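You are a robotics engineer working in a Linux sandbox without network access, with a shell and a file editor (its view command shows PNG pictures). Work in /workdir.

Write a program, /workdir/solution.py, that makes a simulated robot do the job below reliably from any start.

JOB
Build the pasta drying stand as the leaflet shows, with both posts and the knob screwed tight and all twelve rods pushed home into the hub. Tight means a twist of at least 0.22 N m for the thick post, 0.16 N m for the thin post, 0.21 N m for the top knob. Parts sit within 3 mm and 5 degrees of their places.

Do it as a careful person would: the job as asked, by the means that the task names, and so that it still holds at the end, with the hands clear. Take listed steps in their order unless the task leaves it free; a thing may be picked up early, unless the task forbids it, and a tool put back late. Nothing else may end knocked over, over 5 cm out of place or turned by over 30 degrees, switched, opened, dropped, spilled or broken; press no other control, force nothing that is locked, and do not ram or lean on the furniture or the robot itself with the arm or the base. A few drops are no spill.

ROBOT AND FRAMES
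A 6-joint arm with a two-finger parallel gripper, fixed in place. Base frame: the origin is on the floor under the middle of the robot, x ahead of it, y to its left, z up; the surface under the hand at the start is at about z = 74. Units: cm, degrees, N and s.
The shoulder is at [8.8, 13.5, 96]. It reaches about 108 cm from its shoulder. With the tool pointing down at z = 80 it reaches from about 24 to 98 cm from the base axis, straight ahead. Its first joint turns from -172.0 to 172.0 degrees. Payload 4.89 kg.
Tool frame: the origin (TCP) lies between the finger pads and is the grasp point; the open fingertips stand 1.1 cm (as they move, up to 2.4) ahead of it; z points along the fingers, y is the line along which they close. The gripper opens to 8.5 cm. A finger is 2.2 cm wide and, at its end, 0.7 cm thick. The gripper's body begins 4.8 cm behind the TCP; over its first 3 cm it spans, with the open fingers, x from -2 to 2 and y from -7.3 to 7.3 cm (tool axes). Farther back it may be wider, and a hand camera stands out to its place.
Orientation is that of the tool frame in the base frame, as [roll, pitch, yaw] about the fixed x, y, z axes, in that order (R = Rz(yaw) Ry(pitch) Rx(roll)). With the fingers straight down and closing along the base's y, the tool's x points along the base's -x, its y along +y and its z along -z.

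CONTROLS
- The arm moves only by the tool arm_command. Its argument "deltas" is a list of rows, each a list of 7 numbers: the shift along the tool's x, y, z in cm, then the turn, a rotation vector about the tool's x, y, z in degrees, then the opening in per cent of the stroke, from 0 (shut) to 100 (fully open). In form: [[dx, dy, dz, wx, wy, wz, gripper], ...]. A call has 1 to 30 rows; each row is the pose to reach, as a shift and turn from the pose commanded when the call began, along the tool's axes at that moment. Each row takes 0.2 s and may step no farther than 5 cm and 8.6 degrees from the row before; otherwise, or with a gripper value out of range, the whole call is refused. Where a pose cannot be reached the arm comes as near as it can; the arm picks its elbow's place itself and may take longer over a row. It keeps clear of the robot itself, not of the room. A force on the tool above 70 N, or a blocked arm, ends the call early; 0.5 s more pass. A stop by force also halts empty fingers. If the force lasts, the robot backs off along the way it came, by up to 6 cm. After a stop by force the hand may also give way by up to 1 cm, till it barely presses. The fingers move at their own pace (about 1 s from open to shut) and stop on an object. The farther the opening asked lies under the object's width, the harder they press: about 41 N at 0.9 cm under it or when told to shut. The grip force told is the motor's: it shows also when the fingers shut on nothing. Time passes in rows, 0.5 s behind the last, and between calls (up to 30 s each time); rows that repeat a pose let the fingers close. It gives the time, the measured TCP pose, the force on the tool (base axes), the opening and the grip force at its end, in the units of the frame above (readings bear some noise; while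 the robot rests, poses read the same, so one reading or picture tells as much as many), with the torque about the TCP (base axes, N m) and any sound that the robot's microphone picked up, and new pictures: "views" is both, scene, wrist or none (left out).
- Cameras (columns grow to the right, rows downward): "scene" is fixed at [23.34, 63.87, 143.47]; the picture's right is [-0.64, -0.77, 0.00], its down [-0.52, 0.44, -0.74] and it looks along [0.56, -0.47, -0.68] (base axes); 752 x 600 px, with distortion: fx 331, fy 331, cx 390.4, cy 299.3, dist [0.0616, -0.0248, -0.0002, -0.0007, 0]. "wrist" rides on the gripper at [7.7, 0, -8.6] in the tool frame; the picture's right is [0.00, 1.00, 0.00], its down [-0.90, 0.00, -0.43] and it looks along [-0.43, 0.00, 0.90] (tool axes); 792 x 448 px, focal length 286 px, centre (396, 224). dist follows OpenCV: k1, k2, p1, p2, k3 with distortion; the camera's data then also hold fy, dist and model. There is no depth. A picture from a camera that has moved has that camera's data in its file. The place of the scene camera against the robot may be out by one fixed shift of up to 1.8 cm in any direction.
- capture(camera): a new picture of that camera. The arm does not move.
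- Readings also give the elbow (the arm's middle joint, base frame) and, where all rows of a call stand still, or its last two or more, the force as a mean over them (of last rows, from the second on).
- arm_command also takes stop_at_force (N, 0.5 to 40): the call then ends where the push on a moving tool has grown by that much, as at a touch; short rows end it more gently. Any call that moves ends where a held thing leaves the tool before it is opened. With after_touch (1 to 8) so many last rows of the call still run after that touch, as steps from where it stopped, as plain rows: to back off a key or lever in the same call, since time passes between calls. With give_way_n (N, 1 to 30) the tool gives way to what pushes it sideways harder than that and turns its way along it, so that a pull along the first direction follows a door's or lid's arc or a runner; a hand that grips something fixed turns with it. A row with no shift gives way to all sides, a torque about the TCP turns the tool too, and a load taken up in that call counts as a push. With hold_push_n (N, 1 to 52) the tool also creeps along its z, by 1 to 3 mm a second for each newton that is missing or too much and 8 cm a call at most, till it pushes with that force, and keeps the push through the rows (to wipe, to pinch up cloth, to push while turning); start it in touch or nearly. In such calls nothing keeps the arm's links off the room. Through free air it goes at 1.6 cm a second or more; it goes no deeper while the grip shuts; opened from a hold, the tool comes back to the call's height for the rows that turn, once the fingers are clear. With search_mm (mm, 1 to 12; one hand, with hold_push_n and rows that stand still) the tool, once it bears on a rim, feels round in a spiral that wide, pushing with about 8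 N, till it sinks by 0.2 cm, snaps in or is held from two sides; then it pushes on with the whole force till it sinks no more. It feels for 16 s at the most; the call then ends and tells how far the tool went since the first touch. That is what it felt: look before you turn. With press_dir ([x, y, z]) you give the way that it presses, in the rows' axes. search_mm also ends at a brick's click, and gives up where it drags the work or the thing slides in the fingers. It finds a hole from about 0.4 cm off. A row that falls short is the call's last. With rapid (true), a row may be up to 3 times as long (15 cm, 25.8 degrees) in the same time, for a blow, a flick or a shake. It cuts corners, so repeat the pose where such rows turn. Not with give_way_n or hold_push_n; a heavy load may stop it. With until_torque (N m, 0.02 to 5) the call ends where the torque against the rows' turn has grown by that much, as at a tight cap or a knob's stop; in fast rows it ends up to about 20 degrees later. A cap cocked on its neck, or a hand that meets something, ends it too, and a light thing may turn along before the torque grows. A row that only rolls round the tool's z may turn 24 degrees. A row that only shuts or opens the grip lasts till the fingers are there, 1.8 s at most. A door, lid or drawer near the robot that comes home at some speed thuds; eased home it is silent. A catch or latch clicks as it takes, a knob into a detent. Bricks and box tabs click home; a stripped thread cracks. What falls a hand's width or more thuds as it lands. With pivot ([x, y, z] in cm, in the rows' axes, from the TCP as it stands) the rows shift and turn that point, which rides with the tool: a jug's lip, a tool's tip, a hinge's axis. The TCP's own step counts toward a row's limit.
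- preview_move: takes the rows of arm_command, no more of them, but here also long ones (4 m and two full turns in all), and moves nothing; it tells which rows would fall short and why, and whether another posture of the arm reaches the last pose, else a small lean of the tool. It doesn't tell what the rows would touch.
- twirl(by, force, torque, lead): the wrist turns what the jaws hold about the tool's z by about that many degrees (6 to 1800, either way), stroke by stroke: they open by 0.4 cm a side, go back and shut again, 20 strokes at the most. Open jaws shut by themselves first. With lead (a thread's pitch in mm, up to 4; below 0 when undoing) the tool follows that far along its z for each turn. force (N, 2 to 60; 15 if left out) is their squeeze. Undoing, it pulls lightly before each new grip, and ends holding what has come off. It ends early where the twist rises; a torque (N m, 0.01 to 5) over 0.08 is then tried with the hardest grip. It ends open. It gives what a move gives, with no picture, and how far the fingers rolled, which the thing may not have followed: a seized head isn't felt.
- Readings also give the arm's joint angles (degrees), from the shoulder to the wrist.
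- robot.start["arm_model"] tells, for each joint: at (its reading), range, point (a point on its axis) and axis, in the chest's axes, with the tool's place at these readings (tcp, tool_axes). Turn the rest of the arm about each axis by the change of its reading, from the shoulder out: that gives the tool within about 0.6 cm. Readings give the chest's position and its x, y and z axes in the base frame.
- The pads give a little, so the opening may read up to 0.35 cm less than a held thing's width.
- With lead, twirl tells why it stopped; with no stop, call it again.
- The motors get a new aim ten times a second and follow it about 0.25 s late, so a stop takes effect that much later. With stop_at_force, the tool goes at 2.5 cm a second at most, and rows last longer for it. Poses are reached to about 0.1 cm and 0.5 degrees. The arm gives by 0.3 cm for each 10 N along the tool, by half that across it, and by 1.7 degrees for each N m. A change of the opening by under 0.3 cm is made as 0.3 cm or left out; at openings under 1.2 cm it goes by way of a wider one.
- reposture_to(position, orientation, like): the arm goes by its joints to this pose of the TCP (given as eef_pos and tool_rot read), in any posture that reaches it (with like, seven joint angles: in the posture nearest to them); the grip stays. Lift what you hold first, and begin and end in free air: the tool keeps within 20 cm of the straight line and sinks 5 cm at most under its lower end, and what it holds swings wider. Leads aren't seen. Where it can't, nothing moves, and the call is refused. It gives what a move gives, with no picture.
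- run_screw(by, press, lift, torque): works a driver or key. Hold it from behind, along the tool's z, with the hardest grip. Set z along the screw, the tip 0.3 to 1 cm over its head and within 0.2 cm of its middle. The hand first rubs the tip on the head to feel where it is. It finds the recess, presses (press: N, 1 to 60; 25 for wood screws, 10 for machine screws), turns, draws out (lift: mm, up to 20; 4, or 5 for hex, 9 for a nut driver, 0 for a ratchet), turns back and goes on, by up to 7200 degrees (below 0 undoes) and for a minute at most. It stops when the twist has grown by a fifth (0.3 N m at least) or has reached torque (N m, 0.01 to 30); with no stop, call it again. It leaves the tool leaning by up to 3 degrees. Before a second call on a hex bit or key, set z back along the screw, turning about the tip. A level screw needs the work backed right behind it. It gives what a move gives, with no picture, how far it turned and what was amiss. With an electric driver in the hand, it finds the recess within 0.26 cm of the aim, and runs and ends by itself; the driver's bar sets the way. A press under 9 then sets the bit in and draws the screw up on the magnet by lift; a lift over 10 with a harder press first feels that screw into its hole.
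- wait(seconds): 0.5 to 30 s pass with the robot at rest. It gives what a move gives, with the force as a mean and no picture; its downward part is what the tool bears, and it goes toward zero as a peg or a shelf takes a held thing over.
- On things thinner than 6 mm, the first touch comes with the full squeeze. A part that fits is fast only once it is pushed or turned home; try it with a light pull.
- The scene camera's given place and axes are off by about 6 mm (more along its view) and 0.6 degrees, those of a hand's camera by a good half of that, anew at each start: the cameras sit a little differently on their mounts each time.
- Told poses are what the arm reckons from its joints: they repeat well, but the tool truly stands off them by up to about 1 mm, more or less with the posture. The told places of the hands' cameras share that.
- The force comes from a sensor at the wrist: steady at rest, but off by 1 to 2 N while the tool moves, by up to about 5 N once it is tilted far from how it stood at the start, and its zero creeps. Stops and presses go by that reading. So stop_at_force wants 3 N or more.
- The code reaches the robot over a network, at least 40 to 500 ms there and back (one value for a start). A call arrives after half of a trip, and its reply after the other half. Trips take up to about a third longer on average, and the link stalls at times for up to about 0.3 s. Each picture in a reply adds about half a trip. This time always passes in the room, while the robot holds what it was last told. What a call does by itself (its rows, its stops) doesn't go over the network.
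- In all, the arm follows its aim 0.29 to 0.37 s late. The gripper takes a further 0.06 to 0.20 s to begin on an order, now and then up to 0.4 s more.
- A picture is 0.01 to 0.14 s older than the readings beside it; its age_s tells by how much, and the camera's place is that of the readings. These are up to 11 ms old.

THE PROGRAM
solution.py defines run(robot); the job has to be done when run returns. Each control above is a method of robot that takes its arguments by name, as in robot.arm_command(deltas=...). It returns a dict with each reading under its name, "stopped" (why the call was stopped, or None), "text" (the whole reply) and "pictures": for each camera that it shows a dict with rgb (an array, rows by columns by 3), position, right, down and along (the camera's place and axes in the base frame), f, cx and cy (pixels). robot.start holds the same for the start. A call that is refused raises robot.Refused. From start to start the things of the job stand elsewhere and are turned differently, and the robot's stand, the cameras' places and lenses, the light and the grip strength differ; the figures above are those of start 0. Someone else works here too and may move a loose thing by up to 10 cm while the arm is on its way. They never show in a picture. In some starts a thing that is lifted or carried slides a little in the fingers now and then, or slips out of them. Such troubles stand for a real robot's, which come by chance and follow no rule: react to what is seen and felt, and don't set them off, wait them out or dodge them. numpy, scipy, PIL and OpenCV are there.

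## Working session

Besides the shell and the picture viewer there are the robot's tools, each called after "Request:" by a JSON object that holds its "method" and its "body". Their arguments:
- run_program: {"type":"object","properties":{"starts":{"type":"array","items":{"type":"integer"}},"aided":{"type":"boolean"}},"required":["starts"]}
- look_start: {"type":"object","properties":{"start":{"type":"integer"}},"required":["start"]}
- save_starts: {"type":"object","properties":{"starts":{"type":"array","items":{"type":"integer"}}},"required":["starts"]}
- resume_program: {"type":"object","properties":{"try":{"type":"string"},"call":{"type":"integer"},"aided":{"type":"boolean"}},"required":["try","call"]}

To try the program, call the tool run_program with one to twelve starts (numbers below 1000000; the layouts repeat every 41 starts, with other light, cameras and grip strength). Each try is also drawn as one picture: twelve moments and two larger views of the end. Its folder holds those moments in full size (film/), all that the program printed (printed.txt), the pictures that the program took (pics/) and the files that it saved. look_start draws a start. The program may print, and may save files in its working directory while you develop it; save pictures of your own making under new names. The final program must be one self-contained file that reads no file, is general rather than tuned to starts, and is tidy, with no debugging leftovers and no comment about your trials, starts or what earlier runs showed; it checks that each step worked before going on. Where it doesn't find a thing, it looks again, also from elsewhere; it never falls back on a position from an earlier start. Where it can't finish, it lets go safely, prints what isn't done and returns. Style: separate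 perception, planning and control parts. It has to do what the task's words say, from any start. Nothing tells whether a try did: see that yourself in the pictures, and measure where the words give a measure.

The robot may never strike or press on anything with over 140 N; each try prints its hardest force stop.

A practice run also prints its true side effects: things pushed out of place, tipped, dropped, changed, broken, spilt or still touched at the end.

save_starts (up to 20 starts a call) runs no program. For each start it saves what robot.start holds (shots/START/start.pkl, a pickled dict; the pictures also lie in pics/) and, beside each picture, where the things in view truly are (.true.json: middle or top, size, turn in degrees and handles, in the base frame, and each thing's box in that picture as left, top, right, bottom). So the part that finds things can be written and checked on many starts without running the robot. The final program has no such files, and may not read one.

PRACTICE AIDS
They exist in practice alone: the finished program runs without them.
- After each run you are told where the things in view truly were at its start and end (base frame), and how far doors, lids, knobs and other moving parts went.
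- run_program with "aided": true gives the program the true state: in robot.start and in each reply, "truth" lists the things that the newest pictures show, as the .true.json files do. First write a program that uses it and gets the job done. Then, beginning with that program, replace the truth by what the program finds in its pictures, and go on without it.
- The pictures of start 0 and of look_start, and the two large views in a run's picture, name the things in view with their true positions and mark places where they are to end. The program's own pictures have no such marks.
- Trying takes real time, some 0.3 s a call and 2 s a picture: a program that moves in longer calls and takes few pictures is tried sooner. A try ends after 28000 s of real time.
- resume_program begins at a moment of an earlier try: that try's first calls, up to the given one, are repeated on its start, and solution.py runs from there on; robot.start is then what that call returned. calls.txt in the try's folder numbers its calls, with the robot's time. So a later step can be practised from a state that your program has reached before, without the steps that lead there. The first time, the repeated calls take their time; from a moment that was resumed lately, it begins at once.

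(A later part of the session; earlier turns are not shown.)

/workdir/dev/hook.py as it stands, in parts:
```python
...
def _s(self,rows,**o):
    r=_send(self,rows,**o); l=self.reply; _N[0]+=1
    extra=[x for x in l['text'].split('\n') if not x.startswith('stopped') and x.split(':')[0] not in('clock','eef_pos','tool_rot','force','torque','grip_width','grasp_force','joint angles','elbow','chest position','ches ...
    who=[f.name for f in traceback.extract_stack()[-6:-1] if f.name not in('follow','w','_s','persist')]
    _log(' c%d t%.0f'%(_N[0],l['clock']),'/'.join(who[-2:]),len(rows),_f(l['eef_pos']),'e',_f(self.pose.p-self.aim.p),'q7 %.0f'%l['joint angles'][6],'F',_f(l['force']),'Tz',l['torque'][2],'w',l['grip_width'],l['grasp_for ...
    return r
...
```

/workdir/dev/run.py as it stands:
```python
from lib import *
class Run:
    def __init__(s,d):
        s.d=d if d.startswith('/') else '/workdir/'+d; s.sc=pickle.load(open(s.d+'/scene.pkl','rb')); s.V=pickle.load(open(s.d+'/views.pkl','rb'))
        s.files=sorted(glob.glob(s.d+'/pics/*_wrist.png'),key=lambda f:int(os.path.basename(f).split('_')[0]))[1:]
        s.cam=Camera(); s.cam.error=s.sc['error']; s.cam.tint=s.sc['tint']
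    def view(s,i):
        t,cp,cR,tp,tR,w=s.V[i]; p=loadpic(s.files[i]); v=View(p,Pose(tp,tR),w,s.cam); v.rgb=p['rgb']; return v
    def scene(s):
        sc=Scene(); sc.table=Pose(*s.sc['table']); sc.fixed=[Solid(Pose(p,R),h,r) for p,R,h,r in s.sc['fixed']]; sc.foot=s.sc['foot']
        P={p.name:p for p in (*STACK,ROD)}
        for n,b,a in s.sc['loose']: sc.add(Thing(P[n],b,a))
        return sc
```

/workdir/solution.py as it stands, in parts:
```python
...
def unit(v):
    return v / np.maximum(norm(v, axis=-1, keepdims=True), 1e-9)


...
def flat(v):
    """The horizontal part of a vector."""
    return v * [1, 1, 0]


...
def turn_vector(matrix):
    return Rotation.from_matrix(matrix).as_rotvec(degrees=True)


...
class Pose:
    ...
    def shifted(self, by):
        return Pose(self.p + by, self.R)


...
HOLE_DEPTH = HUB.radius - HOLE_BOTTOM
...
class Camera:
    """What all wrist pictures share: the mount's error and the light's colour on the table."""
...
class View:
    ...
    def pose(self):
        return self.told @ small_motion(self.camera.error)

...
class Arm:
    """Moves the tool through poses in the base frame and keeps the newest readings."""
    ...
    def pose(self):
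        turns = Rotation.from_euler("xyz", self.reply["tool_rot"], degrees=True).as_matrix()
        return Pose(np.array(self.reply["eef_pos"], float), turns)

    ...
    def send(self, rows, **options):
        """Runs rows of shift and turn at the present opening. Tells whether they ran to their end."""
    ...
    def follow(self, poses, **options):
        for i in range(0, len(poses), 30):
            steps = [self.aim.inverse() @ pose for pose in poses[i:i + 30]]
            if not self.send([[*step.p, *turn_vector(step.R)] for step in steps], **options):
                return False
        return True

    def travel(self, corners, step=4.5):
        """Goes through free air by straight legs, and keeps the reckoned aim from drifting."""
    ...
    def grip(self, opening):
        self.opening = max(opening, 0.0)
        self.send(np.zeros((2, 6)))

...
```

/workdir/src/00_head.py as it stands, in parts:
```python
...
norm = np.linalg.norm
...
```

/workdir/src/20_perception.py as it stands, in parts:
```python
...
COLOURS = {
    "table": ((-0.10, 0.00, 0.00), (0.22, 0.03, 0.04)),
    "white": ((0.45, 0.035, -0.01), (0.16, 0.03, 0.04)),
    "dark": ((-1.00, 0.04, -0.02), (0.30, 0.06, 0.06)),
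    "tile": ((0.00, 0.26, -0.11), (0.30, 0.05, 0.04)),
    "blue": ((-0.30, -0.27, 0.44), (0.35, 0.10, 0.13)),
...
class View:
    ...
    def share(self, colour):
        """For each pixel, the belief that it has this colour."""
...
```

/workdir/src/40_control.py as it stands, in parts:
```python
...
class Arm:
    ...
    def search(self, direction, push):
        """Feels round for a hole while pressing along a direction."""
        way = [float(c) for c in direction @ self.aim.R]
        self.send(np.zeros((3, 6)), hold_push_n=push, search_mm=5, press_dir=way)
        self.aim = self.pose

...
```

Request:
{"method": "resume_program", "body": {"try": "runs/023_start0", "call": 289}}

```text
start 0: the program ran to its end; ended at 743 s after 73 calls; force stops 0; side effects: ps rod is still touched; picture: runs/025_start0/film.png
truly, at the start (base frame, cm): marble foot middle [53.7, -18.9, 76.2], turned -44.0 degrees; flour dish middle [91.8, -22.0, 75.2], turned -131.0 degrees; rod hub middle [38.5, -66.7, 75.8], turned -179.0 degrees; brass collar middle [90.8, -0.5, 74.5], turned 166.0 degrees; drying rod middle [83.5, 10.8, 76.1], turned -67.0 degrees; drying rod middle [80.5, 9.6, 76.1], turned -67.0 degrees; drying rod middle [77.6, 8.4, 76.1], turned -67.0 degrees; drying rod middle [74.6, 7.1, 76.1], turned -67.0 degrees; drying rod middle [71.7, 5.9, 76.1], turned -67.0 degrees; drying rod middle [68.7, 4.7, 76.1], turned -67.0 degrees; drying rod middle [41.8, -35.2, 76.1], turned -38.0 degrees; drying rod middle [39.8, -37.8, 76.1], turned -38.0 degrees; drying rod middle [37.8, -40.3, 76.1], turned -38.0 degrees; drying rod middle [35.8, -42.8, 76.1], turned -38.0 degrees; drying rod middle [33.8, -45.3, 76.1], turned -38.0 degrees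; drying rod middle [31.8, -47.8, 76.1], turned -38.0 degrees
truly, at the end (base frame, cm): marble foot middle [53.7, -18.9, 76.2], turned -44.0 degrees; flour dish middle [53.8, -19.0, 77.4], turned -136.0 degrees; rod hub middle [53.8, -18.9, 95.9], turned -153.0 degrees; brass collar middle [53.7, -18.9, 98.2], turned 142.0 degrees; drying rod middle [83.5, 10.8, 76.1], turned -67.0 degrees; drying rod middle [80.5, 9.6, 76.1], turned -67.0 degrees; drying rod middle [77.6, 8.4, 76.1], turned -67.0 degrees; drying rod middle [74.6, 7.1, 76.1], turned -67.0 degrees; drying rod middle [71.7, 5.9, 76.1], turned -67.0 degrees; drying rod middle [68.7, 4.7, 76.1], turned -67.0 degrees; drying rod middle [62.8, -24.5, 95.0], turned 149.0 degrees; drying rod middle [66.7, -19.8, 95.0], turned 176.0 degrees; drying rod middle [37.8, -40.3, 76.1], turned -38.0 degrees; drying rod middle [35.8, -42.8, 76.1], turned -38.0 degrees; drying rod middle [33.8, -45.3, 76.1], turned -38.0 degrees; drying rod middle [31.8, -47.8, 76.1], turned -38.0 degrees
2] F [6.35,2.6,-0.5] T [0.05,-0.12,-0.13] 
--- offset 0 0.15
 0.00 t690 pos [2.36,0.01,0.17] F [-0.08,-0.31,-0.6] T [0.04,-0.03,0.] 
 -0.08 t692 pos [2.22,0.02,0.16] F [0.15,-0.79,0.1] T [0.11,-0.,0.] 
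 -0.16 t693 pos [2.22,0.02,0.16] F [-0.06,-0.7,0.] T [0.08,-0.02,0.01] 
 -0.24 t695 pos [2.08,-0.01,0.15] F [0.13,-0.49,-0.1] T [0.06,0.,0.] 
 -0.32 t696 pos [2.03,0.04,0.12] F [1.36,-0.92,-0.6] T [0.05,-0.06,0.02] 
 -0.40 t698 pos [1.99,0.01,0.12] F [3.22,-0.2,-1.1] T [0.04,-0.15,-0.01] 
 -0.48 t699 pos [1.86,-0.02,0.09] F [-0.26,-0.72,-0.3] T [0.11,-0.09,0.01] 
 -0.56 t701 pos [1.71,-0.03,0.09] F [-0.05,-0.8,-0.4] T [0.11,-0.05,0.01] 
 -0.64 t702 pos [1.71,-0.03,0.09] F [0.16,-0.89,-0.2] T [0.12,-0.,0.01] 
 -0.72 t704 pos [1.66,0.04,0.12] F [0.55,-0.77,-2.3] T [0.03,-0.13,0.02] 
--- offset 0 -0.15
 0.00 t710 pos [2.33,-0.08,-0.2] F [0.,0.,-0.2] T [-0.01,-0.01,0.] 
 -0.08 t711 pos [2.26,-0.02,-0.21] F [0.01,-0.1,-0.2] T [0.,-0.03,0.01] 
 -0.16 t712 pos [2.26,-0.02,-0.21] F [-0.12,0.29,-0.1] T [-0.05,-0.03,0.] 
 -0.24 t714 pos [2.19,-0.02,-0.17] F [3.,0.09,1.] T [0.04,0.07,-0.02] 
 -0.32 t716 pos [2.12,-0.06,-0.11] F [4.09,0.36,1.] T [0.01,0.09,-0.02] 
 -0.40 t717 pos [2.11,-0.07,-0.1] F [5.47,0.64,2.2] T [0.01,0.12,-0.04] 
--- offset 0.27 0
 0.00 t723 pos [2.44,0.27,-0.05] F [0.3,0.02,0.2] T [0.01,0.03,0.] 
 -0.08 t724 pos [2.3,0.26,-0.05] F [-0.51,0.17,0.1] T [-0.03,-0.09,0.01] 
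 -0.16 t726 pos [2.23,0.31,0.02] F [0.84,-0.65,0.7] T [-0.07,-0.11,0.06] 
 -0.24 t727 pos [2.18,0.24,0.05] F [2.45,-0.75,0.6] T [-0.12,-0.14,0.08] 
 -0.32 t729 pos [2.18,0.24,0.05] F [2.06,-0.87,0.9] T [-0.11,-0.16,0.08] 
 -0.40 t730 pos [2.11,0.2,0.07] F [4.82,-1.8,0.3] T [-0.14,-0.22,0.13] 
--- offset 0 -0.27
 0.00 t736 pos [2.32,0.01,-0.26] F [-0.1,-0.01,0.] T [0.01,-0.02,-0.01] 
 -0.08 t737 pos [2.32,0.01,-0.26] F [0.01,-0.2,-0.2] T [0.04,-0.01,-0.01] 
 -0.16 t739 pos [2.25,-0.01,-0.27] F [2.01,-0.17,-0.3] T [0.07,-0.13,-0.03] 
 -0.24 t740 pos [2.25,-0.01,-0.26] F [4.19,0.26,-0.7] T [0.04,-0.17,-0.03] 
 -0.32 t742 pos [2.24,-0.01,-0.25] F [6.59,-1.19,-1.6] T [-0.01,-0.33,0.07] 
clock: 742.9
eef_pos: [65.42, -19.71, 96.45]
tool_rot: [179.8, 0.4, -3.9]
force: [-0.4, 0.7, -0.2]
torque: [-0.11, -0.05, 0.01]
grip_width: 0.94
grasp_force: 40.7
joint angles: [-30.6, 20.8, 0.0, 91.8, 112.3, 90.3, 153.3]
elbow: [19.3, -7.09, 135.71]
joints allow a turn about the tool's z of: [20.0, -320.0]
chest position: [0.01, 0.0, 96.0]
chest axes: [[1.0, 0.0, 0.0], [0.0, 1.0, 0.0], [0.0, 0.0, 1.0]]
```

```bash
cd /workdir && cat runs/025_start0/printed.txt | head -90
```

```text
[ 0.99802673 -0.06279052 -0.        ]
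--- offset 0 0
 0.00 t640 pos [2.34,0.01,-0.04] F [0.23,-0.49,-0.4] T [0.08,0.02,-0.01] 
 -0.08 t642 pos [2.22,-0.03,-0.05] F [-0.51,0.17,-0.8] T [-0.03,-0.06,0.01] 
 -0.16 t643 pos [2.12,0.01,-0.08] F [-0.61,0.16,-0.6] T [-0.02,-0.09,0.] 
 -0.24 t644 pos [2.08,-0.07,0.04] F [-0.89,-0.26,-0.5] T [0.03,-0.12,0.] 
 -0.32 t646 pos [1.99,-0.01,0.01] F [-0.72,0.26,-0.5] T [-0.03,-0.1,0.] 
 -0.40 t648 pos [1.84,-0.,0.02] F [-0.09,-0.21,-0.5] T [0.02,0.,0.] 
 -0.48 t649 pos [1.84,-0.,0.02] F [-0.31,0.18,-0.2] T [-0.04,-0.03,0.01] 
 -0.56 t650 pos [1.72,-0.04,0.02] F [0.07,0.51,-1.] T [-0.06,0.03,0.] 
 -0.64 t652 pos [1.72,-0.04,0.02] F [0.07,0.51,-0.9] T [-0.06,0.03,0.] 
 -0.72 t653 pos [1.57,-0.04,0.02] F [0.55,0.84,-0.6] T [-0.11,0.07,0.] 
--- offset 0.15 0
 0.00 t659 pos [2.33,0.15,-0.02] F [0.33,-0.48,-0.5] T [0.07,0.05,0.] 
 -0.08 t661 pos [2.19,0.12,0.01] F [1.19,0.18,0.] T [-0.03,0.18,-0.01] 
 -0.16 t662 pos [2.19,0.12,0.01] F [0.87,0.46,0.] T [-0.06,0.14,-0.01] 
 -0.24 t664 pos [2.14,0.15,0.01] F [1.75,-0.79,-0.6] T [-0.04,0.02,0.04] 
 -0.32 t665 pos [2.08,0.14,-0.01] F [2.93,-2.02,-0.7] T [0.01,0.,0.09] 
 -0.40 t667 pos [2.,0.06,0.03] F [3.52,-1.78,-0.9] T [0.04,0.01,0.06] 
 -0.48 t668 pos [1.99,0.09,0.05] F [6.01,-3.23,-1.4] T [-0.01,-0.03,0.14] 
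--- offset -0.15 0
 0.00 t674 pos [2.37,-0.13,-0.08] F [-0.37,-0.42,-0.5] T [0.06,-0.06,0.] 
 -0.08 t675 pos [2.21,-0.16,-0.08] F [-0.38,-0.32,-0.2] T [0.04,-0.05,0.] 
 -0.16 t677 pos [2.21,-0.16,-0.08] F [-0.3,-0.02,-0.3] T [0.,-0.03,0.] 
 -0.24 t678 pos [2.1,-0.17,-0.08] F [1.25,0.88,0.] T [0.02,-0.03,-0.05] 
 -0.32 t680 pos [2.1,-0.17,-0.08] F [1.53,1.2,-0.2] T [-0.03,0.01,-0.05] 
 -0.40 t681 pos [2.02,-0.11,0.] F [3.8,1.74,-0.2] T [0.01,-0.05,-0.09] 
 -0.48 t683 pos [2.01,-0.11,0.] F [3.77,2.14,-0.1] T [-0.02,-0.04,-0.1] 
 -0.56 t684 pos [1.99,-0.13,0.02] F [6.35,2.6,-0.5] T [0.05,-0.12,-0.13] 
--- offset 0 0.15
 0.00 t690 pos [2.36,0.01,0.17] F [-0.08,-0.31,-0.6] T [0.04,-0.03,0.] 
 -0.08 t692 pos [2.22,0.02,0.16] F [0.15,-0.79,0.1] T [0.11,-0.,0.] 
 -0.16 t693 pos [2.22,0.02,0.16] F [-0.06,-0.7,0.] T [0.08,-0.02,0.01] 
 -0.24 t695 pos [2.08,-0.01,0.15] F [0.13,-0.49,-0.1] T [0.06,0.,0.] 
 -0.32 t696 pos [2.03,0.04,0.12] F [1.36,-0.92,-0.6] T [0.05,-0.06,0.02] 
 -0.40 t698 pos [1.99,0.01,0.12] F [3.22,-0.2,-1.1] T [0.04,-0.15,-0.01] 
 -0.48 t699 pos [1.86,-0.02,0.09] F [-0.26,-0.72,-0.3] T [0.11,-0.09,0.01] 
 -0.56 t701 pos [1.71,-0.03,0.09] F [-0.05,-0.8,-0.4] T [0.11,-0.05,0.01] 
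 -0.64 t702 pos [1.71,-0.03,0.09] F [0.16,-0.89,-0.2] T [0.12,-0.,0.01] 
 -0.72 t704 pos [1.66,0.04,0.12] F [0.55,-0.77,-2.3] T [0.03,-0.13,0.02] 
--- offset 0 -0.15
 0.00 t710 pos [2.33,-0.08,-0.2] F [0.,0.,-0.2] T [-0.01,-0.01,0.] 
 -0.08 t711 pos [2.26,-0.02,-0.21] F [0.01,-0.1,-0.2] T [0.,-0.03,0.01] 
 -0.16 t712 pos [2.26,-0.02,-0.21] F [-0.12,0.29,-0.1] T [-0.05,-0.03,0.] 
 -0.24 t714 pos [2.19,-0.02,-0.17] F [3.,0.09,1.] T [0.04,0.07,-0.02] 
 -0.32 t716 pos [2.12,-0.06,-0.11] F [4.09,0.36,1.] T [0.01,0.09,-0.02] 
 -0.40 t717 pos [2.11,-0.07,-0.1] F [5.47,0.64,2.2] T [0.01,0.12,-0.04] 
--- offset 0.27 0
 0.00 t723 pos [2.44,0.27,-0.05] F [0.3,0.02,0.2] T [0.01,0.03,0.] 
 -0.08 t724 pos [2.3,0.26,-0.05] F [-0.51,0.17,0.1] T [-0.03,-0.09,0.01] 
 -0.16 t726 pos [2.23,0.31,0.02] F [0.84,-0.65,0.7] T [-0.07,-0.11,0.06] 
 -0.24 t727 pos [2.18,0.24,0.05] F [2.45,-0.75,0.6] T [-0.12,-0.14,0.08] 
 -0.32 t729 pos [2.18,0.24,0.05] F [2.06,-0.87,0.9] T [-0.11,-0.16,0.08] 
 -0.40 t730 pos [2.11,0.2,0.07] F [4.82,-1.8,0.3] T [-0.14,-0.22,0.13] 
--- offset 0 -0.27
 0.00 t736 pos [2.32,0.01,-0.26] F [-0.1,-0.01,0.] T [0.01,-0.02,-0.01] 
 -0.08 t737 pos [2.32,0.01,-0.26] F [0.01,-0.2,-0.2] T [0.04,-0.01,-0.01] 
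 -0.16 t739 pos [2.25,-0.01,-0.27] F [2.01,-0.17,-0.3] T [0.07,-0.13,-0.03] 
 -0.24 t740 pos [2.25,-0.01,-0.26] F [4.19,0.26,-0.7] T [0.04,-0.17,-0.03] 
 -0.32 t742 pos [2.24,-0.01,-0.25] F [6.59,-1.19,-1.6] T [-0.01,-0.33,0.07] 
clock: 742.9
eef_pos: [65.42, -19.71, 96.45]
tool_rot: [179.8, 0.4, -3.9]
force: [-0.4, 0.7, -0.2]
torque: [-0.11, -0.05, 0.01]
grip_width: 0.94
grasp_force: 40.7
joint angles: [-30.6, 20.8, 0.0, 91.8, 112.3, 90.3, 153.3]
elbow: [19.3, -7.09, 135.71]
joints allow a turn about the tool's z of: [20.0, -320.0]
chest position: [0.01, 0.0, 96.0]
chest axes: [[1.0, 0.0, 0.0], [0.0, 1.0, 0.0], [0.0, 0.0, 1.0]]
```

```bash
cd /workdir && cat > dev/exp_rod.py <<'EOF'

def _f(v): return np.array2string(np.asarray(v,float),precision=2,suppress_small=True,separator=',').replace(' ','')
def run(robot):
    arm=Arm(robot,Camera()); arm.opening=0
    R=arm.aim.R; out=R[:,0]; out=unit(flat(out)); left=np.cross(Z,out); B=np.array([out,left,Z])
    home=Pose(np.array([62.62,-19.5,96.74]),R)
    def st(tag):
        d=B@(arm.pose.p-home.p); l=arm.reply
        extra=[x for x in l['text'].split('\n') if not x.startswith('stopped') and x.split(':')[0] not in('clock','eef_pos','tool_rot','force','torque','grip_width','grasp_force','joint angles','elbow','chest position','chest axes',"joints allow a turn about the tool's z of",'mean force','stopped','truth') and x]
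        print(tag,'t%.0f'%arm.reply['clock'],'pos',_f(d),'rot',_f(turn_vector(arm.pose.R@R.T)),'F',_f(B@(arm.force-F0)),(arm.reply['stopped'] or '')[:60],str(extra)[:250])
    for mode in 'CDE':
      for sy,sz in ((0,0),(0.15,0),(0,-0.15),(-0.15,0.12),(0.27,0),(0,0.27)):
        h=home.shifted(left*sy+Z*sz)
        arm.travel([h.shifted(out*(HOLE_DEPTH+0.5))],1)
        arm.follow([h.shifted(out*(HOLE_DEPTH+0.1))]*4)
        F0=arm.force
        try:
            if mode=='C':
                arm.follow([h.shifted(out*(HOLE_DEPTH-d)) for d in np.arange(0,1.2,0.05)],give_way_n=1,stop_at_force=7)
            if mode=='D':
                arm.send(np.zeros((3,6)),hold_push_n=5,search_mm=3,press_dir=[float(c) for c in -out@arm.aim.R])
            if mode=='E':
                arm.send(np.zeros((25,6)),hold_push_n=4,give_way_n=1,press_dir=[float(c) for c in -out@arm.aim.R])
        except robot.Refused as e: print(e)
        arm.aim=arm.pose
        st('%s %s %s'%(mode,sy,sz))
        arm.travel([Pose(arm.aim.p+out*(HOLE_DEPTH+0.5-(arm.aim.p-h.p)@out),arm.aim.R)],1)
EOF
cat src/[0-4]*.py dev/exp_rod.py > solution.py
```

```text
(no output)
```

Request:
{"method": "resume_program", "body": {"try": "runs/023_start0", "call": 289}}

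```text
start 0: the program ran to its end; ended at 852 s after 72 calls; force stops 0; side effects: ps rod is still touched; picture: runs/026_start0/film.png
truly, at the start (base frame, cm): marble foot middle [53.7, -18.9, 76.2], turned -44.0 degrees; flour dish middle [91.8, -22.0, 75.2], turned -131.0 degrees; rod hub middle [38.5, -66.7, 75.8], turned -179.0 degrees; brass collar middle [90.8, -0.5, 74.5], turned 166.0 degrees; drying rod middle [83.5, 10.8, 76.1], turned -67.0 degrees; drying rod middle [80.5, 9.6, 76.1], turned -67.0 degrees; drying rod middle [77.6, 8.4, 76.1], turned -67.0 degrees; drying rod middle [74.6, 7.1, 76.1], turned -67.0 degrees; drying rod middle [71.7, 5.9, 76.1], turned -67.0 degrees; drying rod middle [68.7, 4.7, 76.1], turned -67.0 degrees; drying rod middle [41.8, -35.2, 76.1], turned -38.0 degrees; drying rod middle [39.8, -37.8, 76.1], turned -38.0 degrees; drying rod middle [37.8, -40.3, 76.1], turned -38.0 degrees; drying rod middle [35.8, -42.8, 76.1], turned -38.0 degrees; drying rod middle [33.8, -45.3, 76.1], turned -38.0 degrees; drying rod middle [31.8, -47.8, 76.1], turned -38.0 degrees
truly, at the end (base frame, cm): marble foot middle [54.0, -18.9, 76.2], turned -44.0 degrees; flour dish middle [54.1, -18.9, 77.4], turned -135.0 degrees; rod hub middle [54.1, -18.9, 95.9], turned -153.0 degrees; brass collar middle [54.0, -18.9, 98.2], turned 142.0 degrees; drying rod middle [83.5, 10.8, 76.1], turned -67.0 degrees; drying rod middle [80.5, 9.6, 76.1], turned -67.0 degrees; drying rod middle [77.6, 8.4, 76.1], turned -67.0 degrees; drying rod middle [74.6, 7.1, 76.1], turned -67.0 degrees; drying rod middle [71.7, 5.9, 76.1], turned -67.0 degrees; drying rod middle [68.7, 4.7, 76.1], turned -67.0 degrees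; drying rod middle [63.2, -24.4, 95.0], turned 150.0 degrees; drying rod middle [66.8, -19.8, 95.4], turned 176.0 degrees; drying rod middle [37.8, -40.3, 76.1], turned -38.0 degrees; drying rod middle [35.8, -42.8, 76.1], turned -38.0 degrees; drying rod middle [33.8, -45.3, 76.1], turned -38.0 degrees; drying rod middle [31.8, -47.8, 76.1], turned -38.0 degrees
C 0 0 t644 pos [1.12,-0.02,-0.01] rot [-0.32,-0.38,0.1] F [-0.09,-0.11,0.4]  []
C 0.15 0 t654 pos [1.45,0.05,-0.04] rot [-0.49,0.13,0.2] F [0.56,-0.87,-0.8]  []
C 0 -0.15 t664 pos [1.49,-0.04,-0.03] rot [0.21,0.19,0.2] F [-0.51,0.17,0.1]  []
C -0.15 0.12 t674 pos [1.36,-0.09,0.07] rot [0.04,-0.9,-0.3] F [-0.89,-0.26,0.2]  []
C 0.27 0 t685 pos [1.55,0.04,0.] rot [-0.01,-0.2,0.2] F [0.57,-1.07,0.9]  []
C 0 0.27 t695 pos [2.12,-0.17,0.15] rot [0.89,-0.16,-0.] F [0.93,-0.44,-0.6]  []
D 0 0 t721 pos [0.17,0.29,0.16] rot [-1.5,0.1,-0.1] F [4.26,-0.83,-2.3]  ['the tool went since the first touch: [0.24, 0.28, 0.2]']
D 0.15 0 t735 pos [0.18,0.17,0.24] rot [-1.73,-0.5,0.59] F [0.57,0.44,0.1] stopped in row 3: it sank and bears again, or is held from t ['the tool went since the first touch: [-2.14, 0.13, 0.12]']
D 0 -0.15 t750 pos [0.21,0.07,0.25] rot [-0.53,-0.57,0.4] F [-2.83,-1.28,-0.5] stopped in row 3: it sank and bears again, or is held from t ['the tool went since the first touch: [-2.31, 0.25, 0.38]']
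D -0.15 0.12 t762 pos [0.19,0.03,0.25] rot [0.15,-0.81,-0.3] F [0.11,-0.19,-0.3] stopped in row 3: it sank and bears again, or is held from t ['the tool went since the first touch: [-2.15, 0.23, 0.09]']
D 0.27 0 t775 pos [0.14,0.08,0.12] rot [-0.55,-0.77,0.6] F [0.6,0.04,-1.1] stopped in row 3: it sank and bears again, or is held from t ['the tool went since the first touch: [-2.17, -0.01, -0.01]']
D 0 0.27 t788 pos [0.14,0.03,0.14] rot [0.14,-1.01,-0.2] F [0.34,-0.58,0.5] stopped in row 3: it sank and bears again, or is held from t ['the tool went since the first touch: [-2.2, 0.17, -0.09]']
E 0 0 t799 pos [0.62,0.04,0.04] rot [-1.07,0.47,-0.19] F [-0.1,-0.01,0.]  []
E 0.15 0 t809 pos [1.55,0.13,0.08] rot [0.16,-0.71,0.3] F [-0.18,-0.31,0.4]  []
E 0 -0.15 t820 pos [2.06,-0.01,0.02] rot [0.2,-0.01,-0.3] F [-0.39,-0.12,0.5]  []
E -0.15 0.12 t830 pos [1.14,-0.01,0.1] rot [0.98,-0.37,-0.7] F [0.52,-0.27,0.3]  []
E 0.27 0 t840 pos [2.21,0.17,0.01] rot [-0.01,-0.1,0.4] F [3.88,-1.16,1.6]  []
E 0 0.27 t850 pos [1.73,0.06,0.13] rot [-0.31,-0.08,-0.1] F [0.48,-1.27,0.1]  []
```

```bash
cd /workdir && cat runs/026_start0/printed.txt | head -90
```

```text
C 0 0 t644 pos [1.12,-0.02,-0.01] rot [-0.32,-0.38,0.1] F [-0.09,-0.11,0.4]  []
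C 0.15 0 t654 pos [1.45,0.05,-0.04] rot [-0.49,0.13,0.2] F [0.56,-0.87,-0.8]  []
C 0 -0.15 t664 pos [1.49,-0.04,-0.03] rot [0.21,0.19,0.2] F [-0.51,0.17,0.1]  []
C -0.15 0.12 t674 pos [1.36,-0.09,0.07] rot [0.04,-0.9,-0.3] F [-0.89,-0.26,0.2]  []
C 0.27 0 t685 pos [1.55,0.04,0.] rot [-0.01,-0.2,0.2] F [0.57,-1.07,0.9]  []
C 0 0.27 t695 pos [2.12,-0.17,0.15] rot [0.89,-0.16,-0.] F [0.93,-0.44,-0.6]  []
D 0 0 t721 pos [0.17,0.29,0.16] rot [-1.5,0.1,-0.1] F [4.26,-0.83,-2.3]  ['the tool went since the first touch: [0.24, 0.28, 0.2]']
D 0.15 0 t735 pos [0.18,0.17,0.24] rot [-1.73,-0.5,0.59] F [0.57,0.44,0.1] stopped in row 3: it sank and bears again, or is held from t ['the tool went since the first touch: [-2.14, 0.13, 0.12]']
D 0 -0.15 t750 pos [0.21,0.07,0.25] rot [-0.53,-0.57,0.4] F [-2.83,-1.28,-0.5] stopped in row 3: it sank and bears again, or is held from t ['the tool went since the first touch: [-2.31, 0.25, 0.38]']
D -0.15 0.12 t762 pos [0.19,0.03,0.25] rot [0.15,-0.81,-0.3] F [0.11,-0.19,-0.3] stopped in row 3: it sank and bears again, or is held from t ['the tool went since the first touch: [-2.15, 0.23, 0.09]']
D 0.27 0 t775 pos [0.14,0.08,0.12] rot [-0.55,-0.77,0.6] F [0.6,0.04,-1.1] stopped in row 3: it sank and bears again, or is held from t ['the tool went since the first touch: [-2.17, -0.01, -0.01]']
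D 0 0.27 t788 pos [0.14,0.03,0.14] rot [0.14,-1.01,-0.2] F [0.34,-0.58,0.5] stopped in row 3: it sank and bears again, or is held from t ['the tool went since the first touch: [-2.2, 0.17, -0.09]']
E 0 0 t799 pos [0.62,0.04,0.04] rot [-1.07,0.47,-0.19] F [-0.1,-0.01,0.]  []
E 0.15 0 t809 pos [1.55,0.13,0.08] rot [0.16,-0.71,0.3] F [-0.18,-0.31,0.4]  []
E 0 -0.15 t820 pos [2.06,-0.01,0.02] rot [0.2,-0.01,-0.3] F [-0.39,-0.12,0.5]  []
E -0.15 0.12 t830 pos [1.14,-0.01,0.1] rot [0.98,-0.37,-0.7] F [0.52,-0.27,0.3]  []
E 0.27 0 t840 pos [2.21,0.17,0.01] rot [-0.01,-0.1,0.4] F [3.88,-1.16,1.6]  []
E 0 0.27 t850 pos [1.73,0.06,0.13] rot [-0.31,-0.08,-0.1] F [0.48,-1.27,0.1]  []
```

```bash
cd /workdir && cat > dev/exp_rod.py <<'EOF'

def _f(v): return np.array2string(np.asarray(v,float),precision=2,suppress_small=True,separator=',').replace(' ','')
def run(robot):
    arm=Arm(robot,Camera()); arm.opening=0
    R=arm.aim.R; out=R[:,0]; out=unit(flat(out)); left=np.cross(Z,out); B=np.array([out,left,Z])
    home=Pose(np.array([62.62,-19.5,96.74]),R)
    def st(tag):
        d=B@(arm.pose.p-home.p); l=arm.reply
        extra=[x for x in l['text'].split('\n') if not x.startswith('stopped') and x.split(':')[0] not in('clock','eef_pos','tool_rot','force','torque','grip_width','grasp_force','joint angles','elbow','chest position','chest axes',"joints allow a turn about the tool's z of",'mean force','stopped','truth') and x]
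        print(tag,'t%.0f'%arm.reply['clock'],'pos',_f(d),'rot',_f(turn_vector(arm.pose.R@R.T)),'F',_f(B@(arm.force-F0)),(arm.reply['stopped'] or '')[:40],str(extra)[:250] if extra else '')
    h=home
    arm.travel([h.shifted(out*(HOLE_DEPTH+0.5))],1)
    arm.follow([h.shifted(out*(HOLE_DEPTH+0.1))]*4)
    F0=arm.force
    arm.follow([h.shifted(out*(HOLE_DEPTH-d)) for d in np.arange(0,2.0,0.07)],give_way_n=1,stop_at_force=7)
    arm.aim=arm.pose; st('in')
    for i in range(22):
        arm.follow([arm.aim.shifted(-out*0.06)]*3); st('push')
        if (arm.force-F0)@out>8: break
    for i in range(14):
        arm.follow([arm.aim.shifted(out*0.08)]*3); st('pull')
    for f in (4,4,6,6):
        arm.follow([arm.aim.shifted(-out*d) for d in np.arange(0.06,1.6,0.06)],give_way_n=1.5,stop_at_force=f); arm.aim=arm.pose; st('stop %d'%f)
    arm.grip(2.2)
    arm.travel([arm.aim.shifted(Z*5)],2)
EOF
cat src/[0-4]*.py dev/exp_rod.py > solution.py
```

```text
(no output)
```

Request:
{"method": "resume_program", "body": {"try": "runs/023_start0", "call": 289}}

```text
start 0: the program ran to its end; ended at 704 s after 34 calls; force stops 0; side effects: none; picture: runs/027_start0/film.png
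truly, at the start (base frame, cm): marble foot middle [53.7, -18.9, 76.2], turned -44.0 degrees; flour dish middle [91.8, -22.0, 75.2], turned -131.0 degrees; rod hub middle [38.5, -66.7, 75.8], turned -179.0 degrees; brass collar middle [90.8, -0.5, 74.5], turned 166.0 degrees; drying rod middle [83.5, 10.8, 76.1], turned -67.0 degrees; drying rod middle [80.5, 9.6, 76.1], turned -67.0 degrees; drying rod middle [77.6, 8.4, 76.1], turned -67.0 degrees; drying rod middle [74.6, 7.1, 76.1], turned -67.0 degrees; drying rod middle [71.7, 5.9, 76.1], turned -67.0 degrees; drying rod middle [68.7, 4.7, 76.1], turned -67.0 degrees; drying rod middle [41.8, -35.2, 76.1], turned -38.0 degrees; drying rod middle [39.8, -37.8, 76.1], turned -38.0 degrees; drying rod middle [37.8, -40.3, 76.1], turned -38.0 degrees; drying rod middle [35.8, -42.8, 76.1], turned -38.0 degrees; drying rod middle [33.8, -45.3, 76.1], turned -38.0 degrees; drying rod middle [31.8, -47.8, 76.1], turned -38.0 degrees
truly, at the end (base frame, cm): marble foot middle [53.7, -18.9, 76.2], turned -44.0 degrees; flour dish middle [53.8, -19.0, 77.4], turned -136.0 degrees; rod hub middle [53.8, -19.0, 95.9], turned -153.0 degrees; brass collar middle [53.7, -18.9, 98.2], turned 141.0 degrees; drying rod middle [83.5, 10.8, 76.1], turned -67.0 degrees; drying rod middle [80.5, 9.6, 76.1], turned -67.0 degrees; drying rod middle [77.6, 8.4, 76.1], turned -67.0 degrees; drying rod middle [74.6, 7.1, 76.1], turned -67.0 degrees; drying rod middle [71.7, 5.9, 76.1], turned -67.0 degrees; drying rod middle [68.7, 4.7, 76.1], turned -67.0 degrees; drying rod middle [62.8, -24.6, 95.0], turned 149.0 degrees; drying rod middle [63.9, -19.6, 95.1], turned 176.0 degrees; drying rod middle [37.8, -40.3, 76.1],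 turned -38.0 degrees; drying rod middle [35.8, -42.8, 76.1], turned -38.0 degrees; drying rod middle [33.8, -45.3, 76.1], turned -38.0 degrees; drying rod middle [31.8, -47.8, 76.1], turned -38.0 degrees
in t645 pos [0.31,-0.01,-0.03] rot [-0.7,-0.06,0.] F [-0.03,0.4,-0.5]  
push t647 pos [0.32,-0.01,-0.04] rot [-0.7,-0.06,0.] F [-0.12,0.29,-0.3]  
push t648 pos [0.17,-0.04,-0.05] rot [-0.7,-0.06,0.] F [-0.23,0.49,-0.4]  
push t650 pos [0.17,-0.04,-0.05] rot [-0.7,-0.06,0.] F [-0.32,0.38,-0.4]  
push t651 pos [0.11,0.04,-0.01] rot [-0.7,-0.06,0.1] F [-0.07,-0.51,0.2]  
push t653 pos [0.11,0.04,-0.01] rot [-0.7,-0.06,0.1] F [-0.37,-0.42,0.2]  
push t654 pos [-0.04,-0.,-0.03] rot [-0.7,-0.06,0.] F [0.02,-0.3,-0.3]  
push t656 pos [-0.04,-0.,-0.04] rot [-0.7,-0.06,0.] F [0.03,-0.4,-0.3]  
push t657 pos [-0.05,-0.,-0.01] rot [-0.72,-0.26,-0.] F [3.67,0.63,-0.2]  
push t659 pos [-0.05,-0.,-0.01] rot [-0.72,-0.26,-0.] F [3.49,0.22,-0.2]  
push t660 pos [-0.06,-0.01,-0.01] rot [-0.72,-0.26,-0.] F [3.59,0.33,0.]  
push t662 pos [-0.07,-0.01,0.] rot [-0.72,-0.36,-0.] F [8.08,0.61,0.5]  
pull t663 pos [-0.06,-0.01,-0.02] rot [-0.71,-0.16,0.] F [4.16,0.76,0.9]  
pull t665 pos [-0.06,-0.01,-0.02] rot [-0.72,-0.26,-0.] F [4.27,0.57,0.9]  
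pull t666 pos [-0.05,-0.01,-0.03] rot [-0.7,-0.06,0.] F [0.29,0.12,-0.6]  
pull t668 pos [-0.05,-0.01,-0.03] rot [-0.7,-0.06,0.] F [0.19,0.21,-0.5]  
pull t669 pos [0.08,0.02,0.] rot [-0.7,-0.06,0.] F [-0.34,0.58,-0.2]  
pull t670 pos [0.17,-0.05,-0.03] rot [-0.7,-0.06,0.] F [-0.42,0.27,-0.2]  
pull t672 pos [0.24,0.02,-0.01] rot [-0.7,-0.06,0.1] F [-0.39,-0.22,-0.3]  
pull t673 pos [0.29,-0.03,-0.04] rot [-0.7,-0.06,0.] F [-0.29,-0.12,-0.7]  
pull t675 pos [0.46,-0.,-0.02] rot [-0.7,-0.06,0.] F [-1.05,-0.77,-1.1]  
pull t676 pos [0.45,-0.,-0.02] rot [-0.7,-0.06,0.] F [-1.05,-0.77,-1.1]  
pull t678 pos [0.58,0.02,-0.04] rot [-0.7,-0.06,0.] F [-1.38,-0.29,-1.1]  
pull t679 pos [0.57,0.02,-0.04] rot [-0.7,-0.06,0.] F [-1.38,-0.29,-0.7]  
pull t681 pos [0.74,0.02,-0.04] rot [-0.7,-0.06,0.] F [-0.66,-0.64,-1.5]  
pull t682 pos [0.81,-0.05,-0.06] rot [-0.7,-0.06,0.] F [-0.37,-0.52,-0.9]  
stop 4 t687 pos [-0.05,-0.02,0.01] rot [-1.09,0.27,0.] F [0.81,-0.15,-0.4] stopped in row 18: the force on the tool 
stop 4 t688 pos [-0.05,-0.02,0.02] rot [-1.09,0.17,0.] F [0.82,-0.25,-0.5] stopped in row 3: the force on the tool  
stop 6 t694 pos [-0.06,0.02,-0.01] rot [-1.2,-0.03,0.1] F [2.16,-0.87,1.2]  
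stop 6 t700 pos [-0.09,0.04,0.02] rot [-1.22,-0.23,0.1] F [6.18,-1.01,0.9]
```

```bash
cd /workdir && cat runs/027_start0/printed.txt | head -20
```

```text
in t645 pos [0.31,-0.01,-0.03] rot [-0.7,-0.06,0.] F [-0.03,0.4,-0.5]  
push t647 pos [0.32,-0.01,-0.04] rot [-0.7,-0.06,0.] F [-0.12,0.29,-0.3]  
push t648 pos [0.17,-0.04,-0.05] rot [-0.7,-0.06,0.] F [-0.23,0.49,-0.4]  
push t650 pos [0.17,-0.04,-0.05] rot [-0.7,-0.06,0.] F [-0.32,0.38,-0.4]  
push t651 pos [0.11,0.04,-0.01] rot [-0.7,-0.06,0.1] F [-0.07,-0.51,0.2]  
push t653 pos [0.11,0.04,-0.01] rot [-0.7,-0.06,0.1] F [-0.37,-0.42,0.2]  
push t654 pos [-0.04,-0.,-0.03] rot [-0.7,-0.06,0.] F [0.02,-0.3,-0.3]  
push t656 pos [-0.04,-0.,-0.04] rot [-0.7,-0.06,0.] F [0.03,-0.4,-0.3]  
push t657 pos [-0.05,-0.,-0.01] rot [-0.72,-0.26,-0.] F [3.67,0.63,-0.2]  
push t659 pos [-0.05,-0.,-0.01] rot [-0.72,-0.26,-0.] F [3.49,0.22,-0.2]  
push t660 pos [-0.06,-0.01,-0.01] rot [-0.72,-0.26,-0.] F [3.59,0.33,0.]  
push t662 pos [-0.07,-0.01,0.] rot [-0.72,-0.36,-0.] F [8.08,0.61,0.5]  
pull t663 pos [-0.06,-0.01,-0.02] rot [-0.71,-0.16,0.] F [4.16,0.76,0.9]  
pull t665 pos [-0.06,-0.01,-0.02] rot [-0.72,-0.26,-0.] F [4.27,0.57,0.9]  
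pull t666 pos [-0.05,-0.01,-0.03] rot [-0.7,-0.06,0.] F [0.29,0.12,-0.6]  
pull t668 pos [-0.05,-0.01,-0.03] rot [-0.7,-0.06,0.] F [0.19,0.21,-0.5]  
pull t669 pos [0.08,0.02,0.] rot [-0.7,-0.06,0.] F [-0.34,0.58,-0.2]  
pull t670 pos [0.17,-0.05,-0.03] rot [-0.7,-0.06,0.] F [-0.42,0.27,-0.2]  
pull t672 pos [0.24,0.02,-0.01] rot [-0.7,-0.06,0.1] F [-0.39,-0.22,-0.3]  
pull t673 pos [0.29,-0.03,-0.04] rot [-0.7,-0.06,0.] F [-0.29,-0.12,-0.7]  
```

```bash
cd /workdir && grep -h "fit resight" runs/023_*/log.txt | awk '{print}' | python3 -c "
import sys,re,numpy as np
for l in sys.stdin:
    d=np.array(eval(re.search(r' d (\[[^\]]*\])',l).group(1))); s=float(l.split()[-1])
    if np.linalg.norm(d)>0.35 or s<0.7: print(l.strip())
"; grep -c ">> seek" runs/023_*/log.txt; for s in 2 20 28 32; do echo == $s; cat runs/023_start$s/printed.txt | head -12; done
```

```text
fit resight brass collar [90.89,-0.57,74.5] d [-0.08,0.05,-0.] ang 0.0 sup 0.64
runs/023_start0/log.txt:0
runs/023_start1/log.txt:0
runs/023_start10/log.txt:0
runs/023_start2/log.txt:1
runs/023_start20/log.txt:0
runs/023_start28/log.txt:0
runs/023_start32/log.txt:0
runs/023_start5/log.txt:1
runs/023_start6/log.txt:0
runs/023_start7/log.txt:0
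runs/023_start8/log.txt:0
runs/023_start9/log.txt:0
== 2
Trying again: the thick post is not on the stand.
Not finished, as the thick post was not found: thick post not on, thin post not on, rod hub not on, brass collar not on, top knob not on, 12 rods not home.
== 20
Trying again: the thick post keeps sliding in the fingers.
Trying again: the thick post keeps sliding in the fingers.
Trying again: the thick post keeps sliding in the fingers.
Trying again: the thick post keeps sliding in the fingers.
Trying again: the thick post keeps sliding in the fingers.
Trying again: the thick post keeps sliding in the fingers.
Not finished, as a step failed again and again: thick post not on, thin post not on, rod hub not on, brass collar not on, top knob not on, 12 rods not home.
== 28
Trying again: there is no free way.
Trying again: there is no free way.
Trying again: there is no free way.
Trying again: there is no free way.
Trying again: there is no free way.
Trying again: there is no free way.
Trying again: there is no free way.
Not finished, as a step failed again and again: 12 rods not home.
== 32
Trying again: there is no free way.
Trying again: there is no free way.
Trying again: there is no free way.
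Trying again: there is no free way.
Trying again: there is no free way.
Trying again: there is no free way.
Not finished, as a step failed again and again: rod hub not on, brass collar not on, top knob not on, thin post not tight, 12 rods not home.
```

```bash
cd /workdir && grep -h "thick post" runs/023_*/log.txt | grep " fit " | awk '{print $2, $NF}' | sort | awk '{a[$1]=a[$1]" "$2} END{for(k in a) print k, a[k]}'; echo; for p in "thin post" "rod hub" "brass collar" "top knob" "flour dish"; do echo "== $p"; grep -h "$p" runs/023_*/log.txt | grep " fit " | awk '{print $2, $NF}' | sort | awk '{a[$1]=a[$1]" "$2} END{for(k in a) print k, a[k]}'; done; grep -n "look\|fit\|!!" runs/023_start20/log.txt | sed -n 18,60p | cut -c1-140
```

```text
fit_held  0.15 0.33 0.36 0.36 0.36 0.37 0.37 0.37 0.37 0.37 0.37 0.37 0.37 0.38 0.38 0.38 0.38 0.38 0.38 0.38 0.39 0.40 0.40 0.41 0.44 0.44 0.49 0.53 0.53 0.56 0.56 0.56 0.57 0.57 0.57 0.58 0.58 0.58 0.58 0.59 0.59 0.59 0.60 0.60 0.60 0.60 0.60 0.60 0.60 0.60 0.60 0.61 0.61 0.61 0.61 0.62 0.62 0.63 0.63 0.63 0.64 0.64 0.65 0.65 0.65 0.65 0.65 0.66 0.67 0.73 0.77 0.79 0.79 0.81 0.81 0.82 0.82 0.87 0.88 0.89 0.90 0.94
pick  0.39 0.43 0.77 0.79 0.80 0.81 0.82 0.82 0.84 0.88 0.88 0.89 0.89 0.89 0.90 0.91 0.91 0.94 0.94 0.97 0.98 0.99 0.99 1.00
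resight  0.78 0.81 0.81 0.83 0.84 0.85 0.88 0.90 0.91 0.94 0.95 0.96
check_seat  0.29 0.53 0.55 0.55 0.57 0.58 0.59 0.62 0.66 0.68 0.78

== thin post
fit_held  0.57 0.62 0.66 0.80 0.81 0.81 0.81 0.85 0.85 0.86 0.88 0.89 0.89 0.89 0.90 0.90 0.91 0.92 0.92 0.92 0.92 0.93
pick  0.70 0.81 0.84 0.84 0.86 0.87 0.88 0.89 0.89 0.90 0.90 0.91 0.91 0.91 0.91 0.91 0.92 0.92 0.93 0.93 0.93 0.93
resight  0.80 0.82 0.85 0.85 0.87 0.87 0.88 0.89 0.89 0.89 0.91
check_seat  0.86 0.90 0.90 0.91 0.91 0.91 0.92 0.93 0.93
== rod hub
fit_held  0.75 0.76 0.77 0.79 0.79 0.79 0.79 0.81 0.81 0.83 0.83 0.83 0.83 0.84 0.85 0.86 0.87 0.88
measure_holes  0.68 0.68 0.69 0.70 0.71 0.73 0.73 0.74 0.74 0.75 0.75 0.76 0.77 0.79 0.80 0.81 0.82 0.82 0.85
pick  0.76 0.76 0.77 0.78 0.79 0.80 0.81 0.83 0.83 0.84 0.84 0.84 0.84 0.85 0.86 0.87 0.87 0.88
resight  0.83 0.86 0.87 0.88 0.89 0.89 0.90 0.91 0.93
check_seat  0.71 0.71 0.72 0.74 0.75 0.76 0.78 0.80 0.80
== brass collar
fit_held  0.70 0.75 0.89 0.89 0.90 0.92 0.92 0.94 0.95 0.95 0.97 0.98 0.98 0.98 0.98 1.00 1.00 1.00 1.00 1.00 1.00
pick  0.57 0.58 0.75 0.83 0.86 0.88 0.91 0.93 0.93 0.95 0.97 0.97 0.98 0.98 0.98 1.00 1.00 1.00
resight  0.64 0.72 0.74 0.82 0.83 0.85 0.88 0.93 0.97
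check_seat  0.66 0.68 0.69 0.77 0.79 0.80 0.80 0.85 0.86
== top knob
fit_held  0.73 0.74 0.83 0.83 0.86 0.88 0.90 0.91 0.91 0.94 0.94 0.94 0.97 0.97 0.97 0.99 1.00 1.00 1.00
pick  0.71 0.77 0.84 0.87 0.87 0.87 0.88 0.89 0.89 0.90 0.91 0.92 0.93 0.94 0.94 0.96 0.98 0.98
resight  0.96 0.98 1.00 1.00 1.00 1.00 1.00 1.00 1.00
check_seat  0.97 0.97 0.98 0.98 0.99 0.99 0.99 1.00 1.00
== flour dish
fit_held  0.93 0.95 0.95 0.95 0.95 0.95 0.96 0.96 0.96 0.96 0.96 0.96 0.97 0.97 0.97 0.97 0.98 0.98 0.98 0.98 0.98 0.99 0.99 1.00
check_stand  0.74 0.86 0.88 0.90 0.92 0.93 0.93 0.94 0.94 0.94 0.95 0.95 0.95 0.95 0.95 0.95 0.96 0.96 0.96 0.96 0.96 0.96 0.97 0.97 0.97 0.97 0.97 0.97 0.98 0.98 0.99 0.99 0.99 0.99 0.99 0.99 0.99 0.99 0.99 0.99 0.99 0.99 0.99 1.00 1.00 1.00 1.00 1.00 1.00
pick  0.74 0.78 0.79 0.82 0.83 0.83 0.83 0.84 0.85 0.85 0.86 0.87 0.98 0.98 0.98 0.98 0.99 0.99 0.99 0.99 0.99 0.99 1.00 1.00
resight  0.86 0.87 0.87 0.87 0.89 0.89 0.92 0.93 0.95 0.95 0.96 0.97
check_seat  0.89 0.89 0.90 0.91 0.91 0.92 0.92 0.92 0.92 0.93 0.95 0.95
45:  fit pick flour dish [102.53,-0.92,75.26] d [0.2,-0.02,0.01] ang 0.0 sup 0.87
48: look 13
50:  fit fit_held flour dish [55.84,-32.35,80.73] d [-0.01,0.03,0.01] ang 0.2 sup 0.96
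52:  fit check_stand marble foot [55.87,-32.43,75.1] d [-0.01,-0.,0.] ang 0.0 sup 0.59
60: look 14
62: look 15
63:  fit check_seat flour dish [55.8,-32.37,77.45] d [-0.08,0.05,0.05] ang 0.2 sup 0.95
67: look 16
68:  fit resight thick post [70.28,-43.21,75.79] d [-0.,-0.03,-0.] ang 0.1 sup 0.94
71: look 17
72:  fit pick thick post [70.3,-43.23,75.79] d [0.02,-0.02,-0.] ang 0.1 sup 0.43
74: look 18
75:  fit fit_held thick post [70.33,-43.23,75.78] d [0.05,-0.02,-0.02] ang 0.1 sup 0.40
76:  fit pick thick post [70.32,-43.22,75.79] d [0.02,0.02,-0.] ang 0.1 sup 0.39
79: look 19
81:  fit fit_held thick post [55.9,-32.39,84.05] d [-0.,-0.,-0.06] ang 0.1 sup 0.36
82:  fit fit_held thick post [55.16,-31.11,84.22] d [-0.29,0.49,-1.8] ang 7.5 sup 0.58
85: look 20
87:  fit fit_held thick post [56.87,-33.51,84.53] d [0.02,-0.03,-0.] ang 0.1 sup 0.40
88:  fit fit_held thick post [55.1,-31.4,84.29] d [-0.07,0.08,-1.75] ang 0.8 sup 0.63
91: look 21
93:  fit fit_held thick post [57.49,-34.32,85.15] d [0.01,0.,-0.01] ang 0.0 sup 0.60
96: look 22
98:  fit fit_held thick post [55.83,-32.4,84.] d [-0.01,-0.02,-0.06] ang 0.1 sup 0.36
99:  fit fit_held thick post [54.53,-30.13,84.81] d [-0.5,0.84,-1.73] ang 0.2 sup 0.58
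102: look 23
104:  fit fit_held thick post [57.5,-34.29,85.19] d [0.02,-0.01,-0.] ang 0.1 sup 0.61
107: look 24
109:  fit fit_held thick post [55.83,-32.43,84.] d [0.,0.,-0.06] ang 0.0 sup 0.38
110:  fit fit_held thick post [55.11,-31.2,84.17] d [-0.27,0.47,-1.81] ang 8.4 sup 0.60
112:!! put_on the thick post keeps sliding in the fingers
116: look 25
118:  fit fit_held thick post [56.76,-33.5,84.5] d [-0.03,0.01,-0.03] ang 0.1 sup 0.39
119:  fit fit_held thick post [55.06,-31.46,84.35] d [-0.06,0.06,-1.72] ang 0.0 sup 0.63
122: look 26
124:  fit fit_held thick post [57.48,-34.35,85.04] d [-0.01,-0.01,-0.02] ang 0.1 sup 0.53
127: look 27
129:  fit fit_held thick post [55.88,-32.41,83.99] d [-0.,0.01,-0.07] ang 0.1 sup 0.37
130:  fit fit_held thick post [55.18,-31.21,84.15] d [-0.25,0.44,-1.83] ang 8.8 sup 0.58
133: look 28
135:  fit fit_held thick post [56.75,-33.42,84.5] d [-0.01,0.,-0.01] ang 0.1 sup 0.38
136:  fit fit_held thick post [54.93,-31.25,84.4] d [-0.05,0.05,-1.15] ang 2.4 sup 0.65
139: look 29
```

```bash
cd /workdir/dev && cat > t_thick.py <<'EOF'
from run import *
import re
ims=[]
def classes(v):
    names=list(COLOURS); cols=dict(table=(128,128,128),white=(255,255,255),dark=(0,0,0),tile=(180,150,255),blue=(255,100,0),red=(0,0,255),brass=(0,220,220),wood=(20,90,160),beige=(150,220,200),walnut=(0,200,0))
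    sh=np.stack([v.share(n) for n in names],-1).argmax(-1)
    return np.array([cols[n] for n in names],np.uint8)[sh]
for d,idx in (('runs/023_start20',(17,19)),('runs/023_start2',None)):
    r=Run(d)
    if idx is None:
        L=open('/workdir/'+d+'/log.txt').read().split('\n'); k=[i for i,l in enumerate(L) if 'fit check_seat thick' in l][0]
        idx=[int(l.split()[1]) for l in L[:k] if l.startswith(' look')][-2:]
    for i in idx:
        v=r.view(i); ims.append(np.hstack([v.rgb[...,::-1],classes(v)]))
cv2.imwrite('/workdir/dev/o.png',cv2.resize(np.vstack(ims),None,fx=.8,fy=.8,interpolation=cv2.INTER_AREA))
EOF
python3 t_thick.py
```

```text
(no output)
```

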